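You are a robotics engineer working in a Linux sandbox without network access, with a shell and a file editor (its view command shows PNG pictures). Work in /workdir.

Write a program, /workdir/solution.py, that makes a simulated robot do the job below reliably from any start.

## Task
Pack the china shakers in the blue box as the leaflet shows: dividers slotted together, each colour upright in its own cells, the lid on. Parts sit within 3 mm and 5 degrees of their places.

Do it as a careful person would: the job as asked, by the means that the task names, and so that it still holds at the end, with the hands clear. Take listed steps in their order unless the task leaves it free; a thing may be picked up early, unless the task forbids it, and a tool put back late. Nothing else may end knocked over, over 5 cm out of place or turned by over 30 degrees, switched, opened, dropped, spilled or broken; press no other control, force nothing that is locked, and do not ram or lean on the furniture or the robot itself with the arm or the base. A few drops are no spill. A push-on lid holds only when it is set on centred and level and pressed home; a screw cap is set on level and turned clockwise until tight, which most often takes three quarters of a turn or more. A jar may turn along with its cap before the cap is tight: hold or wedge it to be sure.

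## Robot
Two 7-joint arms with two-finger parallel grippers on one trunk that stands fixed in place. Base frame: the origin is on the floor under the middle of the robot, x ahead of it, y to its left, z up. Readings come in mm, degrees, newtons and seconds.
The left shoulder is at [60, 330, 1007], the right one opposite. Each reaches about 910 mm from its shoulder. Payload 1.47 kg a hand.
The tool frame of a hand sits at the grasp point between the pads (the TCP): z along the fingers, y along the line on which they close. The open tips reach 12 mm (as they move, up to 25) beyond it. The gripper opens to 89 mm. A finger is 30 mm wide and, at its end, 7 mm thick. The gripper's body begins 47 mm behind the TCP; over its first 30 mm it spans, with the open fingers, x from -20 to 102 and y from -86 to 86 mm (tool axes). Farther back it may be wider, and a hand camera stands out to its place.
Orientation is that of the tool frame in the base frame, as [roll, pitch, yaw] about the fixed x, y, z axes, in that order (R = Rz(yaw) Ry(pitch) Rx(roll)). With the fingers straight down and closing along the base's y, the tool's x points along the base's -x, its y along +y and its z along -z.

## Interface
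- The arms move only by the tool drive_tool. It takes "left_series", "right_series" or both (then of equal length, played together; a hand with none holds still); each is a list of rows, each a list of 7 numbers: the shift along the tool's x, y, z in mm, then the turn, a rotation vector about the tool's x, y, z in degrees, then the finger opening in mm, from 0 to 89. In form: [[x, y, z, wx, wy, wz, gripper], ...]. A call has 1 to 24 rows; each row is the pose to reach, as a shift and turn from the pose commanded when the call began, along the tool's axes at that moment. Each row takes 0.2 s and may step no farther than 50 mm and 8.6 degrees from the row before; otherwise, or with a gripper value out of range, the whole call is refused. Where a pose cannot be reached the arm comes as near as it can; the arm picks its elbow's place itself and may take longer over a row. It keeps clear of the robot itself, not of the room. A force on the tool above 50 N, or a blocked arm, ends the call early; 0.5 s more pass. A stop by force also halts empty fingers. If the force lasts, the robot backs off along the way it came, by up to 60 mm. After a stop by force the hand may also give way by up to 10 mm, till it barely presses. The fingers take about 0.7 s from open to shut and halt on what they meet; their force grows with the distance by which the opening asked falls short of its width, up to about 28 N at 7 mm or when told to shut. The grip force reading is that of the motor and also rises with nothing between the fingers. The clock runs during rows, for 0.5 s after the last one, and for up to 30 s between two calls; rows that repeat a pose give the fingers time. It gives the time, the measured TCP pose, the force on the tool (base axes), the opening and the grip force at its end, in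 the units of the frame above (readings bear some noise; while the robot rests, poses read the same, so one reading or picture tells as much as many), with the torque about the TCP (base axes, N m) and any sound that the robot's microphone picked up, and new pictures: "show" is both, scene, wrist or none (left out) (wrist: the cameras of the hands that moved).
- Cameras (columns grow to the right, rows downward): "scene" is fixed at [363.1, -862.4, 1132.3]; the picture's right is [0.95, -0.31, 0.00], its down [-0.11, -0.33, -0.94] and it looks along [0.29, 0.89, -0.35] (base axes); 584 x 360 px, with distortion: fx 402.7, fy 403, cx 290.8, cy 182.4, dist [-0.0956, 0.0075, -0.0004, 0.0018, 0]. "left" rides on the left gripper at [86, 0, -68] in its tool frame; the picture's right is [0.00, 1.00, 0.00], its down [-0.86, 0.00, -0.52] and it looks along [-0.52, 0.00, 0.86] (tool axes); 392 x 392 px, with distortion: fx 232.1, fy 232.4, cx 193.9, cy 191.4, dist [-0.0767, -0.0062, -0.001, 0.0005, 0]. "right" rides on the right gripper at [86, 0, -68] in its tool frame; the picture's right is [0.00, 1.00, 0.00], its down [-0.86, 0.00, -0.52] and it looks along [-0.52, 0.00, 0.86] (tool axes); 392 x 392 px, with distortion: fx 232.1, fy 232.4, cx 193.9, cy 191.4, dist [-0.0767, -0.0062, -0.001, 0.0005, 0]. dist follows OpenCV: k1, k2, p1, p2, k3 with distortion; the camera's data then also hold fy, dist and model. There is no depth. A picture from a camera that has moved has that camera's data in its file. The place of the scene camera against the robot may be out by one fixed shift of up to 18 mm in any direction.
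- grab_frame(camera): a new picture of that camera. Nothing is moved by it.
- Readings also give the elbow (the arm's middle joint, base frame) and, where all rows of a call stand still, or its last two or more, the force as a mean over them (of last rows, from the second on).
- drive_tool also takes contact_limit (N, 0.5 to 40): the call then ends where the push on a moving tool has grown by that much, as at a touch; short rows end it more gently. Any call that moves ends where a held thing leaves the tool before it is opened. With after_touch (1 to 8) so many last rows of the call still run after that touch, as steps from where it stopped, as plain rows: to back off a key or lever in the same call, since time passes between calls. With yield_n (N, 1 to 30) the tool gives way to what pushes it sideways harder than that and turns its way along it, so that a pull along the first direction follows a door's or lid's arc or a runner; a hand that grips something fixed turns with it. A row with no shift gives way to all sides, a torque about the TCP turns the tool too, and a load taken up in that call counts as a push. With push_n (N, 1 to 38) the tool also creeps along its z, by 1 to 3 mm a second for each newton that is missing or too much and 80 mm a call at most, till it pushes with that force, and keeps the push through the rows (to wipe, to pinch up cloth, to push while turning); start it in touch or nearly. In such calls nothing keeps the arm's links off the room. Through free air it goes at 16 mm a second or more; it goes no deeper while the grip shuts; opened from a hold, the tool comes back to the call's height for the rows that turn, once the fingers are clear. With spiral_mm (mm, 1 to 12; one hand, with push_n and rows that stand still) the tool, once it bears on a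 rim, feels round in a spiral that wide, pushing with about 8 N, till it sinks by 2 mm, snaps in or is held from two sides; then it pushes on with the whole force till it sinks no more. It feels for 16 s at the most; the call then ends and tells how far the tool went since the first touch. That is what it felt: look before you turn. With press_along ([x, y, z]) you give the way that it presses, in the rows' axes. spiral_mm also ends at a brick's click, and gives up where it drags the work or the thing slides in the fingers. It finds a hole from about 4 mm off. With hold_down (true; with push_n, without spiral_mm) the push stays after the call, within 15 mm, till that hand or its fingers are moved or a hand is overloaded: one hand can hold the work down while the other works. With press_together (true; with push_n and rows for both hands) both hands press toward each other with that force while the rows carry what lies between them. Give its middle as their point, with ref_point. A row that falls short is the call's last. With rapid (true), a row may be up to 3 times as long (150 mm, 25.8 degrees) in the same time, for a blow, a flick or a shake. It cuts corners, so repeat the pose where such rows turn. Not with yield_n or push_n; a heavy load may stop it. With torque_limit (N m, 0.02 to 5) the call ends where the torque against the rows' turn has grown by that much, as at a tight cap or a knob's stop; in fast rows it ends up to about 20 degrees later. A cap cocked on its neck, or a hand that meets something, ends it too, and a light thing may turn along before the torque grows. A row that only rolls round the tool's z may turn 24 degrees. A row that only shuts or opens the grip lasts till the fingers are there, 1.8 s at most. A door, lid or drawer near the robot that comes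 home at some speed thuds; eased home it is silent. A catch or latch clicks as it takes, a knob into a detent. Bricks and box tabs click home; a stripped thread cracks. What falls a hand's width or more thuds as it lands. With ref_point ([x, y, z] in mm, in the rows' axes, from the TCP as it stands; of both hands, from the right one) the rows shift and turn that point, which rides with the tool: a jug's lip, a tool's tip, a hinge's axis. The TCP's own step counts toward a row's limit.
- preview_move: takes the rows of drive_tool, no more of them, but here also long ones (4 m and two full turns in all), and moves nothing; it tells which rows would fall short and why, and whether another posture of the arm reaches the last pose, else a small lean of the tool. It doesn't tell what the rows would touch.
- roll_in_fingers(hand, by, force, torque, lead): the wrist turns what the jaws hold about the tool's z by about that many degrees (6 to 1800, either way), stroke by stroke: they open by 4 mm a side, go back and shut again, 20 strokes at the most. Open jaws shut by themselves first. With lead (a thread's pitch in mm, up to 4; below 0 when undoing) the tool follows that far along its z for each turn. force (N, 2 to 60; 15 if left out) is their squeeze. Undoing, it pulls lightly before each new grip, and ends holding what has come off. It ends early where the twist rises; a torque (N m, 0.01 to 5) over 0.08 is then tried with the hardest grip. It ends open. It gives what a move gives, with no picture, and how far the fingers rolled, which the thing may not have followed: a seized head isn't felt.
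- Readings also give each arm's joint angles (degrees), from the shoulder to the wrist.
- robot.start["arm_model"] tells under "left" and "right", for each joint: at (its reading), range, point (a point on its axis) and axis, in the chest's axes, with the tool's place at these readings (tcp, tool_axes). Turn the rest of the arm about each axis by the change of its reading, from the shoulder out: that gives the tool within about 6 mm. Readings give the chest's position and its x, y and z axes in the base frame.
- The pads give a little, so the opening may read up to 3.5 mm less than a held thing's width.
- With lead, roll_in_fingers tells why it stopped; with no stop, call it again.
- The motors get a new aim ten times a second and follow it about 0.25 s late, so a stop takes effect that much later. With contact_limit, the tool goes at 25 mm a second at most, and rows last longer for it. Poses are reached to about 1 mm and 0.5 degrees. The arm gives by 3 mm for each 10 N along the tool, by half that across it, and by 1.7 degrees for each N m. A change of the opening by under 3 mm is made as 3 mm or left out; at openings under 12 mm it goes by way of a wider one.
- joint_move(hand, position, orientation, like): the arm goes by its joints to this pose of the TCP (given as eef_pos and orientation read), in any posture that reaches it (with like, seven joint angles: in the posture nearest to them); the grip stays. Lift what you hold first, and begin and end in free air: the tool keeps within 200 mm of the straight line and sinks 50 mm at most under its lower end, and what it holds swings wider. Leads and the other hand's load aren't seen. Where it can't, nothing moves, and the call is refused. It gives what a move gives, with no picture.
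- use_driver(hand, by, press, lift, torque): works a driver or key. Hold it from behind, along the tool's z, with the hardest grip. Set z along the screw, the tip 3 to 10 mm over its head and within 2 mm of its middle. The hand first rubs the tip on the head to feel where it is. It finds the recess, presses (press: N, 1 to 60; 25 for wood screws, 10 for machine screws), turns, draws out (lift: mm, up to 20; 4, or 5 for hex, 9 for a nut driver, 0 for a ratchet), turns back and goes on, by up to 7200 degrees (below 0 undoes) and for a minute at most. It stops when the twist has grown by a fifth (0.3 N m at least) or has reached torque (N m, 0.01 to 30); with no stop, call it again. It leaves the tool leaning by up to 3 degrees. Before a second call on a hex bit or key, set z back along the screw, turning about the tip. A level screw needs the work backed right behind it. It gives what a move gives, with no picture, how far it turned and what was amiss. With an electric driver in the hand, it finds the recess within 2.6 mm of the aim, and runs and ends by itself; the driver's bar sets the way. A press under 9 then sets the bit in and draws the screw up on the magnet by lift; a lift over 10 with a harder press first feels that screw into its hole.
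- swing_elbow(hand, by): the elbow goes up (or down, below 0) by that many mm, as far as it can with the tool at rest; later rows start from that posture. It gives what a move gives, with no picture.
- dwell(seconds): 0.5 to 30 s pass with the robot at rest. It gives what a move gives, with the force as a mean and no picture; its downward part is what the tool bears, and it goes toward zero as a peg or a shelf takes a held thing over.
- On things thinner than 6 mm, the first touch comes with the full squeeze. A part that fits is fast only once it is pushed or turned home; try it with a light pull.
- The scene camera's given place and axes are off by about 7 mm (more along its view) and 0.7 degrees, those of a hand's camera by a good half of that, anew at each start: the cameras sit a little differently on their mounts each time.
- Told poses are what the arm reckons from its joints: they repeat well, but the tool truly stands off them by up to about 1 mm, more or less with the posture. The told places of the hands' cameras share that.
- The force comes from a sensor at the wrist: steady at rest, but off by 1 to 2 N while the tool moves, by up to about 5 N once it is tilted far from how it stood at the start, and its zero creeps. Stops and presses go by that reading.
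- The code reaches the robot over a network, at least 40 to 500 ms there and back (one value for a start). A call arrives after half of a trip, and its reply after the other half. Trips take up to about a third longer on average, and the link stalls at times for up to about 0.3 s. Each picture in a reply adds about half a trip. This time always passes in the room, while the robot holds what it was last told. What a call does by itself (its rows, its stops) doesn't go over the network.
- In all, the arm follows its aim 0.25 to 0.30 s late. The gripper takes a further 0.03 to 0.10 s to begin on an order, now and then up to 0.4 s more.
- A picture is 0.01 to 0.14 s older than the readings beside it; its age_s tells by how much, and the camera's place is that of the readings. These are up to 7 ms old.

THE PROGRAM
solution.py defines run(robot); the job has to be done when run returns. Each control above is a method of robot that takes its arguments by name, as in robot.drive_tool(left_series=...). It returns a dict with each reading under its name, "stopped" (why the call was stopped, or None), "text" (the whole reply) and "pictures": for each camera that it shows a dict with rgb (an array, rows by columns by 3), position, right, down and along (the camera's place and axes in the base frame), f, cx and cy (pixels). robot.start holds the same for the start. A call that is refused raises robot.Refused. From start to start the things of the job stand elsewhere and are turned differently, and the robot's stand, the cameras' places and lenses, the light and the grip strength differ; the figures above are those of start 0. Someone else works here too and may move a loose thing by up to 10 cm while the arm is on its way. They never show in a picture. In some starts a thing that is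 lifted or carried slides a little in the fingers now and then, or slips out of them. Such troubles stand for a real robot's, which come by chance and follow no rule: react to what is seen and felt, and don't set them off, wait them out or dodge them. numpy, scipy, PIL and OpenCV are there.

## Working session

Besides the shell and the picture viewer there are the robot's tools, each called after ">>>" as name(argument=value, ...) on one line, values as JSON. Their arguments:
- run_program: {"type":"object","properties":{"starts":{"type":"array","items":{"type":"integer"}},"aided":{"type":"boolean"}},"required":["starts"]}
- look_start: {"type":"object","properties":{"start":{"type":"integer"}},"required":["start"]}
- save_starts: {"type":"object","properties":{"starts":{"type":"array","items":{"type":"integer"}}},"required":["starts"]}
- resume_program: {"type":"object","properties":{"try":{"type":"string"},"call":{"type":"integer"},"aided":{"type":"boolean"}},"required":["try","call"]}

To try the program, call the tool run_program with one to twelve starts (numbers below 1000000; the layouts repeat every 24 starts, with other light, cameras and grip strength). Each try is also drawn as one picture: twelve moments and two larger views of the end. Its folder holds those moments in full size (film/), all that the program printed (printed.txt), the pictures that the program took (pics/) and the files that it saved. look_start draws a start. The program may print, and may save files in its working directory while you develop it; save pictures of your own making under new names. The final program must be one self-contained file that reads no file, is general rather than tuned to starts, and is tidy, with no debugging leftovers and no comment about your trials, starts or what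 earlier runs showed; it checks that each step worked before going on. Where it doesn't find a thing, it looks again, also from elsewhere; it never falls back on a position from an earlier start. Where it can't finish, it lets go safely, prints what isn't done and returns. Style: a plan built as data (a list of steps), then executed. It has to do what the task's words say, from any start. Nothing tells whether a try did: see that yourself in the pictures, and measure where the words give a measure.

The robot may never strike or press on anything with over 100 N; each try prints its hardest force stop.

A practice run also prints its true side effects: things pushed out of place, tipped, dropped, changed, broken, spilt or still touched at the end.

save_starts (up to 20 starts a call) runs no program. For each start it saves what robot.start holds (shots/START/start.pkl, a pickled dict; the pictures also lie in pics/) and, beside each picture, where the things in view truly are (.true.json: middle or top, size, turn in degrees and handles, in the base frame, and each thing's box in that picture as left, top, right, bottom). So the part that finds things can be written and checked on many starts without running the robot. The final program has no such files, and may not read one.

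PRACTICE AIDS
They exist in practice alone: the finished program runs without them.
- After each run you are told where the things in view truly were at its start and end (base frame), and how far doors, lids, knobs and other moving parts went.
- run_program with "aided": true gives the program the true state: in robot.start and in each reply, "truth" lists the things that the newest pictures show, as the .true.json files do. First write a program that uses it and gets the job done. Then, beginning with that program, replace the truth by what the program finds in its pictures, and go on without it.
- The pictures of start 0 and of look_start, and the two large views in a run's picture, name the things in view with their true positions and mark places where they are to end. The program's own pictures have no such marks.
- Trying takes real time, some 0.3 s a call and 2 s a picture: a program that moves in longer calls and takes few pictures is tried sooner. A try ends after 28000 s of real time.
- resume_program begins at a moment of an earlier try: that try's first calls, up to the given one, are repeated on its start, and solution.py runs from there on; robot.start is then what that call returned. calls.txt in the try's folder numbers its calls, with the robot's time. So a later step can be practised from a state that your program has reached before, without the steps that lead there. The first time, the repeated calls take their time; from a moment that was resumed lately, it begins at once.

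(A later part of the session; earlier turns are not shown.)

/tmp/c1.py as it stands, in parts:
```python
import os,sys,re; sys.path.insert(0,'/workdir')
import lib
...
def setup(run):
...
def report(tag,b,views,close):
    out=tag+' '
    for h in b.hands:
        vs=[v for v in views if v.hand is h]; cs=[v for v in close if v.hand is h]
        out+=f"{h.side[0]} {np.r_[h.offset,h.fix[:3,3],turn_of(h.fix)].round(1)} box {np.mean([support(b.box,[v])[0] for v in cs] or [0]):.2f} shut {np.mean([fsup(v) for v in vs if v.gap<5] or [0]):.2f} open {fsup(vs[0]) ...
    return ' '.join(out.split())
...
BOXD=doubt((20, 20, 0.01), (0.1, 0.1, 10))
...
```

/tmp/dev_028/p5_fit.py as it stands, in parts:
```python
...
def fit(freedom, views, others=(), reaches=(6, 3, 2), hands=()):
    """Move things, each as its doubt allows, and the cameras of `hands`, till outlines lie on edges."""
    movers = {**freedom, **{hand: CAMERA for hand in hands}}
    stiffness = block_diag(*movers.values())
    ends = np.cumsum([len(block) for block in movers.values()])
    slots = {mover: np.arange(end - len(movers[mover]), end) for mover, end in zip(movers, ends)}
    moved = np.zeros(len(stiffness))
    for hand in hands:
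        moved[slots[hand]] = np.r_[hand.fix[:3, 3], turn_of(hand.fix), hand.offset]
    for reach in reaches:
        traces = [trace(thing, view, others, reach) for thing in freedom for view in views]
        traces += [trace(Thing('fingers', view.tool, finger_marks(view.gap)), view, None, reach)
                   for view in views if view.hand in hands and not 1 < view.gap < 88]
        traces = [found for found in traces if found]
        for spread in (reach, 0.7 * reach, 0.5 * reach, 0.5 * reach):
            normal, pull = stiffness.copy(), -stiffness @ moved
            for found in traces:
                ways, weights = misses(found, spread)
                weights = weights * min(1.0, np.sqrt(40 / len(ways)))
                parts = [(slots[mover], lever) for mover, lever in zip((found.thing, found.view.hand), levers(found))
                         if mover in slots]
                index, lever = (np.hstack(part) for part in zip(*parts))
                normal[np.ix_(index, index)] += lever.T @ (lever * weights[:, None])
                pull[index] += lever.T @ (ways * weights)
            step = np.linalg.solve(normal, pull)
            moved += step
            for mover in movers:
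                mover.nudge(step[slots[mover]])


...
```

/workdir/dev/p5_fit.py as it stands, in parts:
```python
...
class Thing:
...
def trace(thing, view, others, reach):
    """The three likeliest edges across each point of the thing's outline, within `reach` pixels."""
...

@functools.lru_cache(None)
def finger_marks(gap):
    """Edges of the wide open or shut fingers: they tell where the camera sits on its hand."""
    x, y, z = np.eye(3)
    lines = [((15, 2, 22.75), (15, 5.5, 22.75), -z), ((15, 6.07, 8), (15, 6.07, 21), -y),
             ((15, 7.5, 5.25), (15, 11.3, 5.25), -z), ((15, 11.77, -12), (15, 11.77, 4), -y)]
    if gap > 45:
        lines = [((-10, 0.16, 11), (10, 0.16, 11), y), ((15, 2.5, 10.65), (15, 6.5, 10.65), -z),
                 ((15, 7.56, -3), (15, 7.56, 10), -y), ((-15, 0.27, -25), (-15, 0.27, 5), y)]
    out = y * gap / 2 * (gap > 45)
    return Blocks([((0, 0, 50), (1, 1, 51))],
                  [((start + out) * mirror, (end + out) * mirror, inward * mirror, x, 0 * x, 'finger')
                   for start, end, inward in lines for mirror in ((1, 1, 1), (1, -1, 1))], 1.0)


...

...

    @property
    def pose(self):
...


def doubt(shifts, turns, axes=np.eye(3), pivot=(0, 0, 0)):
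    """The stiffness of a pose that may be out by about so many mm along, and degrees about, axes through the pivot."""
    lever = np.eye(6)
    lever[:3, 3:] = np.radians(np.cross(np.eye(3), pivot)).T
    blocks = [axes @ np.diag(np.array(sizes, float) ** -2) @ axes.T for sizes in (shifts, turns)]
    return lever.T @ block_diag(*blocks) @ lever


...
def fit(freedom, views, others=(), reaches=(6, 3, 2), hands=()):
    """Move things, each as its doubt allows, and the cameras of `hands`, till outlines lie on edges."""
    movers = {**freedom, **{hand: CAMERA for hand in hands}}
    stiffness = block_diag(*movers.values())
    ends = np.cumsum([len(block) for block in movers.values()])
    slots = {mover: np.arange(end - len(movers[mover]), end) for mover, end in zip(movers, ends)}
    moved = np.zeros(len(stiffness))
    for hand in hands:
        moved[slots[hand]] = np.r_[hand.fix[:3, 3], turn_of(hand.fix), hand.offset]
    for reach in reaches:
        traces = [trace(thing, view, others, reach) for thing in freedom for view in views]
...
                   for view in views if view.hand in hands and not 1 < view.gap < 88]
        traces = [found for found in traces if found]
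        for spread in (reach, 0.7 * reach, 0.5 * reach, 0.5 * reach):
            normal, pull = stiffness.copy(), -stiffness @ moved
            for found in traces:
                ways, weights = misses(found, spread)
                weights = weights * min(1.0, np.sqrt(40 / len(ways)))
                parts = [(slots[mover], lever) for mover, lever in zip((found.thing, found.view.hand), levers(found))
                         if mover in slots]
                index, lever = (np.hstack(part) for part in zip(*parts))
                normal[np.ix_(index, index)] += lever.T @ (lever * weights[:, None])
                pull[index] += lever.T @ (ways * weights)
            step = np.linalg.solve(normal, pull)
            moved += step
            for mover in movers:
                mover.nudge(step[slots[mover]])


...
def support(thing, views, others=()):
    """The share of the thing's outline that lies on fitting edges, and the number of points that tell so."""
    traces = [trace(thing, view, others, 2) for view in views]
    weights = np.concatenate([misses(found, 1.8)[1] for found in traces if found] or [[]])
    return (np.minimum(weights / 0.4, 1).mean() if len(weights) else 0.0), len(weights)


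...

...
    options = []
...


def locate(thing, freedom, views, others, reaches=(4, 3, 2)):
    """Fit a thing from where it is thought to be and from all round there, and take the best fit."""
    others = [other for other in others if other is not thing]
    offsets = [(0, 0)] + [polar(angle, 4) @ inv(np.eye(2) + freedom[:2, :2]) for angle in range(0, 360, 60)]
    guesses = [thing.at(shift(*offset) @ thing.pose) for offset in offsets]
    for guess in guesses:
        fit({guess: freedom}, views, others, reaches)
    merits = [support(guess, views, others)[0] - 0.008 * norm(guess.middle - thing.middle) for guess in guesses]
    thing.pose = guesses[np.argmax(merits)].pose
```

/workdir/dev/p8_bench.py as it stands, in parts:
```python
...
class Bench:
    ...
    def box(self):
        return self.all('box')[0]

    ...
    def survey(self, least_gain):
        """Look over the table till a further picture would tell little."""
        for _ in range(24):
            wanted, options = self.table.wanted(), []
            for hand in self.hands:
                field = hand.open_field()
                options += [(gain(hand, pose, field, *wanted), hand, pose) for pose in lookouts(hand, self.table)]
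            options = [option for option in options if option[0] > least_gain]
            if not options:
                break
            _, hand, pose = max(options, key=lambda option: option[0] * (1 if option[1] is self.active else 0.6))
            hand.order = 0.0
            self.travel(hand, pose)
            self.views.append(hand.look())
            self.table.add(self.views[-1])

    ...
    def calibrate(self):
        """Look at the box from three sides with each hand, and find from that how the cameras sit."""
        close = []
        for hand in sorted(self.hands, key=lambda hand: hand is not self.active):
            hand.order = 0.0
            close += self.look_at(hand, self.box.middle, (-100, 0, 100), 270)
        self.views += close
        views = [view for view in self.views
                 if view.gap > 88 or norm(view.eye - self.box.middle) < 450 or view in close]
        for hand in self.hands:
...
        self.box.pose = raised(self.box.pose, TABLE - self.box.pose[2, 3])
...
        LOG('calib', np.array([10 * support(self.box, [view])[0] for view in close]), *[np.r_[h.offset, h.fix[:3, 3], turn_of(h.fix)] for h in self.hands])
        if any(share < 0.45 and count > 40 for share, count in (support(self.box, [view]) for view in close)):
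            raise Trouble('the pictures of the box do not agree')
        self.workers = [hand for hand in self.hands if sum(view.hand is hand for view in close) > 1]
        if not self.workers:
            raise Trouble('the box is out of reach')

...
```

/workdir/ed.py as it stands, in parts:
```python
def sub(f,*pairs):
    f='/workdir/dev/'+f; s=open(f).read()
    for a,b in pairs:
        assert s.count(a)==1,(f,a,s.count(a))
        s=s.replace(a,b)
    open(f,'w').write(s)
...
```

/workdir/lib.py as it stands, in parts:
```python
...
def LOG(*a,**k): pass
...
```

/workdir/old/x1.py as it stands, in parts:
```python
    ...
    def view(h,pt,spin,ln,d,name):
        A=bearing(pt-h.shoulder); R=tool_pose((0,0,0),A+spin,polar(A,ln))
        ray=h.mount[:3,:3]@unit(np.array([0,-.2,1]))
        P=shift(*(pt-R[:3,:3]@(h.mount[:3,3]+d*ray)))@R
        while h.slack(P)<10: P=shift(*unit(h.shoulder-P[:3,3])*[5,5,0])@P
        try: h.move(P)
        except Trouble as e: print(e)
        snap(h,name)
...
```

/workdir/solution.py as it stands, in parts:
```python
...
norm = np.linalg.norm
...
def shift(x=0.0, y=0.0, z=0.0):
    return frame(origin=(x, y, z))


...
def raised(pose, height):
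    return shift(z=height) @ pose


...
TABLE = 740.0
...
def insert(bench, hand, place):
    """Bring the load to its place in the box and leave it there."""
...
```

```bash
cd /workdir; export OMP_NUM_THREADS=1 OPENBLAS_NUM_THREADS=1; cp solution.py /tmp/final_028.py; cat > /tmp/e.py <<'EOF'
import sys; sys.path.insert(0,'/workdir')
from ed import *
sub('p5_fit.py',
('''def finger_marks(gap):
''','''@functools.lru_cache(None)
def finger_marks(gap):
'''),
('''def doubt(shifts,''','''class Fingers(Thing):
    """The fingers in a picture of their own hand's camera."""

    def __init__(self, view):
        self.name, self.shape, self.view = 'fingers', finger_marks(view.gap), view

    @property
    def pose(self):
        return self.view.tool


def doubt(shifts,'''),
('''        traces += [trace(Thing('fingers', view.tool, finger_marks(view.gap)), view, None, reach)
''','''        traces += [trace(Fingers(view), view, None, reach)
'''),
('''def locate(thing,''','''def find_mount(hand, views):
    """Find how a camera sits on its hand from where it sees the fingers, wide open and shut."""
    options = []
    for guess in itertools.product(range(-9, 10, 3), range(-9, 10, 3), (-10, 0, 10)):
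        hand.fix = shift(*guess)
        fit({}, views, (), (5, 3, 2), [hand])
        options.append((sum(support(Fingers(view), [view], None)[0] for view in views), hand.fix))
    hand.fix = max(options, key=lambda option: option[0])[1]
    LOG('mount', hand.side, sum(norm(o[1][:3, 3] - hand.fix[:3, 3]) < 1 for o in options), hand.fix[:3, 3])


def locate(thing,'''))
sub('p8_bench.py',
('''        self.box.pose = raised(self.box.pose, TABLE - self.box.pose[2, 3])
        fit({self.box: doubt((20, 20, 0.01), (0.1, 0.1, 10))}, views, (), (12, 8, 5, 3, 2), self.hands)
''','''        for hand in self.hands:
            own = [view for view in self.views if view.hand is hand]
            find_mount(hand, own[:1] + own[1:][-3:])
        self.box.pose = raised(self.box.pose, TABLE - self.box.pose[2, 3])
        flat = doubt((20, 20, 0.01), (0.1, 0.1, 10))
        fit({self.box: flat}, views, (), (12, 8, 5, 3))
        fit({self.box: flat}, views, (), (4, 3, 2, 2), self.hands)
'''))
EOF
python3 /tmp/e.py; cat > /tmp/c3.py <<'EOF'
import sys; sys.path.insert(0,'/tmp')
from c1 import *
info=[]
lib.LOG=lambda *a,**k: info.append(a[2])
R=[]
for run in sys.argv[1:]:
    try: b,views,close=setup(run)
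    except Exception as e: print(run,'skip',repr(e)); continue
    t0=time.time(); info.clear()
    for h in b.hands:
        vs=[v for v in b.views if v.hand is h]; find_mount(h,vs[:1]+vs[1:][-3:])
    fit({b.box:BOXD},views,(),(12,8,5,3))
    fit({b.box:BOXD},views,(),(4,3,2,2),b.hands)
    print(run[4:],*info,'%.0fs'%(time.time()-t0),report('',b,views,close),'%.2f'%min(support(b.box,[v])[0] for v in close),flush=True)
EOF
R=$(ls runs | grep -E "^02[578]_"); (python3 /tmp/c3.py $(echo "$R" | sed -n '1~2p') > /tmp/o1 2>&1 & python3 /tmp/c3.py $(echo "$R" | sed -n '2~2p') > /tmp/o2 2>&1; wait); cat /tmp/o1 /tmp/o2 | sed 's/box //g; s/shut //g; s/open //g'
```

```text
start72 11 13 16s l [ 0.2 0.5 1.6 -2.8 4. 6.9 -0.6 -0. -0.3] 0.91 1.00 0.98 | r [-0.2 -0.5 0.3 1.1 -1.3 -3. 0.1 0.1 0.4] 0.96 0.99 1.00 | 0.89
start78 13 14 17s l [ 0.2 -0.2 1. 3.7 1.4 -2.6 -0.1 0.2 0.1] 0.89 0.97 0.92 | r [-0.2 0.2 -0. 1.5 2.2 0.2 -0.1 -0.1 0.1] 0.97 0.98 0.99 | 0.88
start86 11 13 17s l [-0.9 -0.2 0.9 0.5 -4.5 -8.3 -0.2 0.6 -0.1] 0.94 0.99 0.99 | r [ 1. 0.2 1.4 1.4 -3. -5.4 -0.2 -0.3 0.6] 0.90 0.99 1.00 | 0.84
start93 11 8 17s l [ 0.5 -0.5 0.7 -1.9 -4.4 -4.7 -0.1 0.5 0.3] 0.96 0.98 1.00 | r [-0.5 0.5 -0.3 -2.8 -0.7 6.2 -0.1 -0.1 0.1] 0.95 0.98 1.00 | 0.90
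start101 13 13 17s l [ 0.1 0.2 0.1 -2.4 -2.9 0.4 0.1 0.2 0.2] 0.96 0.97 0.91 | r [-0.1 -0.2 0.1 1.1 -1.5 -0.3 -0.1 0.1 -0.1] 0.95 0.99 1.00 | 0.91
start104 8 13 17s l [-0.8 0.1 0.5 1.6 -2.5 -5.4 -0.1 -0. -0.2] 0.97 0.98 0.92 | r [ 0.8 -0.1 0.1 0.2 2.3 1.1 0.2 0.1 -0. ] 0.88 0.99 1.00 | 0.85
start106 15 14 16s l [-0. -0.6 0.2 0.9 -4. 1.1 -0.2 0.1 0.2] 0.98 0.99 0.92 | r [ 0. 0.6 -0.4 -5.1 1.7 0.1 -0.1 -0.2 -0.2] 0.89 0.98 0.96 | 0.84
start109 7 8 15s l [ 0.2 -0.4 0.6 2.1 2. 1.9 0.1 -0.3 -0.1] 0.91 0.99 0.94 | r [-0.2 0.4 0.9 -0.2 1.2 5. 0. 0.2 0. ] 0.98 0.99 1.00 | 0.90
start84 9 14 15s l [ 0.8 -0.4 1. 5. 3.4 -2.1 -0.6 0.5 0.2] 0.95 0.98 0.90 | r [-0.8 0.4 0.1 -1.1 1.6 1.6 0.1 0.3 0.1] 0.95 0.98 0.98 | 0.89
start98 11 7 11s l [-0.4 0.4 0.5 0. -0.4 -1.3 -0.6 0.4 -0.2] 0.98 0.99 0.98 | r [ 0.4 -0.4 0. -0.1 -1. 4. -0.3 -0.2 0.6] 0.00 0.00 1.00 | 0.95
start114 12 13 16s l [-0.6 -0.1 0.2 1.2 -2.9 -2. -0.2 0.2 0.3] 0.90 0.98 0.98 | r [ 0.6 0.1 0.1 -4.1 -1. -0.1 -0.2 0.3 -0.2] 0.94 0.98 0.99 | 0.84
start118 11 8 16s l [-0.4 -1.2 0.2 1.7 0.9 -2.3 0.3 0.6 -0.6] 0.99 0.98 0.87 | r [ 0.4 1.3 -0. 3.3 -1.3 5. 0.2 -0.2 -0. ] 0.97 0.96 0.93 | 0.91
start120 8 10 15s l [-0.4 0.3 0.3 0.4 -1.1 1. 0.2 -0.3 0.3] 0.89 0.99 0.99 | r [ 0.4 -0.3 0.5 1.3 0.5 4.3 0.2 0.2 0.3] 0.96 1.00 1.00 | 0.85
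start126 7 10 16s l [ 0.4 -0.6 0. -8.4 -1. -3.9 0.1 -0.1 -0.2] 0.94 0.95 0.85 | r [-0.4 0.6 0.6 -3. -0.4 -5.7 -0.1 0.3 0.1] 0.96 0.99 0.99 | 0.90
start140 6 8 15s l [ 0.2 0.9 0.4 2.3 -0.4 2.2 -0.2 0.1 -0.1] 0.95 0.96 0.95 | r [-0.2 -0.9 0.4 0.1 3.3 7.3 0.1 -0.1 -0. ] 0.72 0.99 1.00 | 0.62
start75 11 12 17s l [ 0.7 -0.3 0.2 -0.2 -5.5 1. 0. 0.5 -0. ] 0.93 0.96 1.00 | r [-0.7 0.3 0.2 1.2 3.7 -8.7 0.2 0.1 -0.2] 1.00 1.00 0.99 | 0.90
start84 10 14 17s l [ 0.7 -0.4 1. 5. 3.4 -2. -0.6 0.5 0.3] 0.95 0.99 0.90 | r [-0.7 0.4 0.1 -1.1 1.6 1.7 0.1 0.3 0.1] 0.96 0.99 0.98 | 0.89
start92 10 10 17s l [-1.3 -0.6 -0. 0.6 -4.3 1. -0.2 0.1 0.5] 0.96 0.99 0.99 | r [ 1.3 0.6 0.9 -3.4 -1.9 1.8 -0.2 0.2 -0. ] 0.88 1.00 0.98 | 0.85
start100 9 11 17s l [-0.3 -0.7 1.1 2.2 0.2 -2.8 -0.2 0.2 -0.1] 0.98 0.99 0.82 | r [ 0.3 0.7 0.3 0.3 -0.3 9.7 -0.1 0.4 -0.2] 0.91 0.96 1.00 | 0.81
start103 8 11 17s l [-0. 0.2 0.2 -1.7 -6.2 -5.2 0.2 -0.1 -0.2] 0.94 0.97 0.99 | r [ 0. -0.2 0.7 1.9 3.1 3.1 -0.1 0.1 -0.2] 0.91 0.98 1.00 | 0.89
start105 10 11 17s l [ 0.5 0.5 0.5 -1.1 1.2 2.4 -0.2 0.1 0.2] 0.95 0.93 0.94 | r [-0.5 -0.5 0.4 3.1 2.5 3.7 -0.6 -0.2 0.2] 0.92 0.95 0.99 | 0.89
start107 10 12 17s l [ 0.9 0.3 1.8 -0.4 3.8 0.7 -0.2 0.3 -0.1] 0.96 0.97 0.91 | r [-0.9 -0.3 0.6 -0.8 1.7 2.7 0.1 0.2 0. ] 0.92 0.98 0.96 | 0.89
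start111 2 12 15s l [-0.5 0.4 0.6 1.8 -0.6 13.4 0.2 0.3 -0.5] 0.88 0.99 0.98 | r [ 0.5 -0.4 -0.3 -4.4 -1.7 1.4 0.2 0.1 -0.3] 0.95 0.98 1.00 | 0.85
start97 5 13 15s l [ 0.1 0.2 1. -2.4 1.3 5.2 0.4 -0.5 0.4] 0.99 0.97 0.94 | r [-0.1 -0.2 0.9 1.7 0.7 1.9 -0.5 0. -0.3] 0.95 0.97 1.00 | 0.88
start113 10 13 16s l [-1. -0.2 0.1 -0.7 -3. -1.5 0.1 0.2 -0.3] 0.91 0.98 0.96 | r [ 1. 0.2 0.5 -1.3 -0. 2.9 -0. 0.1 -0.1] 0.90 1.00 1.00 | 0.83
start115 12 12 16s l [ 0.6 0.2 0.7 -0.1 1.6 -0.3 -0.2 0.2 -0.1] 0.94 0.98 0.90 | r [-0.6 -0.2 0.5 -1.6 2.4 3.8 -0.4 0.1 0.1] 0.96 0.96 1.00 | 0.89
start119 7 10 16s l [ 0.8 -0.3 0.2 4.2 -0. 6.1 0.1 0.4 -0. ] 0.94 0.96 0.96 | r [-0.8 0.3 0.6 5. 3.4 8.4 0.1 0.1 -0.1] 0.91 0.91 1.00 | 0.89
start123 9 15 15s l [ 0.6 -1.1 1.2 3. 2. -4.9 0.1 0.2 0.2] 0.95 0.98 0.99 | r [-0.6 1.1 0.3 1.5 -2.8 1.8 0.2 0.5 0.2] 0.95 0.98 0.99 | 0.90
start134 10 10 15s l [ 0.7 -0.4 -0. -2.1 2.4 5.5 -0. 0. -0.1] 0.94 0.96 0.99 | r [-0.7 0.4 -0.3 3.6 -3.2 2. -0.7 0.5 -0.1] 0.94 0.98 1.00 | 0.90
start141 12 9 15s l [ 0.2 0.5 0.3 5.2 2.7 0.8 -0.3 0.6 0.2] 0.93 0.95 0.94 | r [-0.2 -0.5 0.1 -1.9 1. 7.5 0.1 0.4 0.5] 0.92 0.95 1.00 | 0.88
```

```bash
cd /workdir; ls; ls dev; cat build.sh final.py; wc -l dev/*.py solution.py; diff -r dev /tmp/dev_028 | head -300
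```

```text
__pycache__
build.sh
chk.py
dbg.txt
dev
ed.py
final.py
lib.py
meas.py
old
pics
rep.sh
runs
shots
solution.py
start0
t.py
t2.py
t3.py
t_find.py
t_plan.py
t_scene.py
t_stock.py
t_wb.py
t_wb2.py
unused.py
v
v.py
lidtest.py
p1_geometry.py
p2_view.py
p3_hand.py
p4_table.py
p5_fit.py
p6_shapes.py
p7_find.py
p8_bench.py
p9_moves.py
p9x_job.py
z_debug.py
cd /workdir && cat $(ls dev/p[0-9]*.py | LC_ALL=C sort) dev/z_debug.py > solution.py && python3 -m py_compile solution.py && wc -l solution.py
import glob
src=''.join(open(f).read() for f in sorted(glob.glob('/workdir/dev/p[0-9]*.py')))
out=''.join(l for l in src.splitlines(True) if 'LOG(' not in l and not l.rstrip().endswith('# dbg'))
import sys
open(sys.argv[1] if len(sys.argv)>1 else '/workdir/solution.py','w').write(out)
    35 dev/lidtest.py
   241 dev/p1_geometry.py
   148 dev/p2_view.py
   247 dev/p3_hand.py
    82 dev/p4_table.py
   244 dev/p5_fit.py
    78 dev/p6_shapes.py
   136 dev/p7_find.py
   348 dev/p8_bench.py
   293 dev/p9_moves.py
   458 dev/p9x_job.py
    57 dev/z_debug.py
  2219 solution.py
  4586 total
diff -r dev/p5_fit.py /tmp/dev_028/p5_fit.py
128d127
< @functools.lru_cache(None)
143,153d141
< class Fingers(Thing):
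<     """The fingers in a picture of their own hand's camera."""
< 
<     def __init__(self, view):
<         self.name, self.shape, self.view = 'fingers', finger_marks(view.gap), view
< 
<     @property
<     def pose(self):
<         return self.view.tool
< 
< 
182c170
<         traces += [trace(Fingers(view), view, None, reach)
---
>         traces += [trace(Thing('fingers', view.tool, finger_marks(view.gap)), view, None, reach)
223,233d210
< 
< 
< def find_mount(hand, views):
<     """Find how a camera sits on its hand from where it sees the fingers, wide open and shut."""
<     options = []
<     for guess in itertools.product(range(-9, 10, 3), range(-9, 10, 3), (-10, 0, 10)):
<         hand.fix = shift(*guess)
<         fit({}, views, (), (5, 3, 2), [hand])
<         options.append((sum(support(Fingers(view), [view], None)[0] for view in views), hand.fix))
<     hand.fix = max(options, key=lambda option: option[0])[1]
<     LOG('mount', hand.side, sum(norm(o[1][:3, 3] - hand.fix[:3, 3]) < 1 for o in options), hand.fix[:3, 3])
diff -r dev/p8_bench.py /tmp/dev_028/p8_bench.py
221,223d220
<         for hand in self.hands:
<             own = [view for view in self.views if view.hand is hand]
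<             find_mount(hand, own[:1] + own[1:][-3:])
225,227c222
<         flat = doubt((20, 20, 0.01), (0.1, 0.1, 10))
<         fit({self.box: flat}, views, (), (12, 8, 5, 3))
<         fit({self.box: flat}, views, (), (4, 3, 2, 2), self.hands)
---
>         fit({self.box: doubt((20, 20, 0.01), (0.1, 0.1, 10))}, views, (), (12, 8, 5, 3, 2), self.hands)
```

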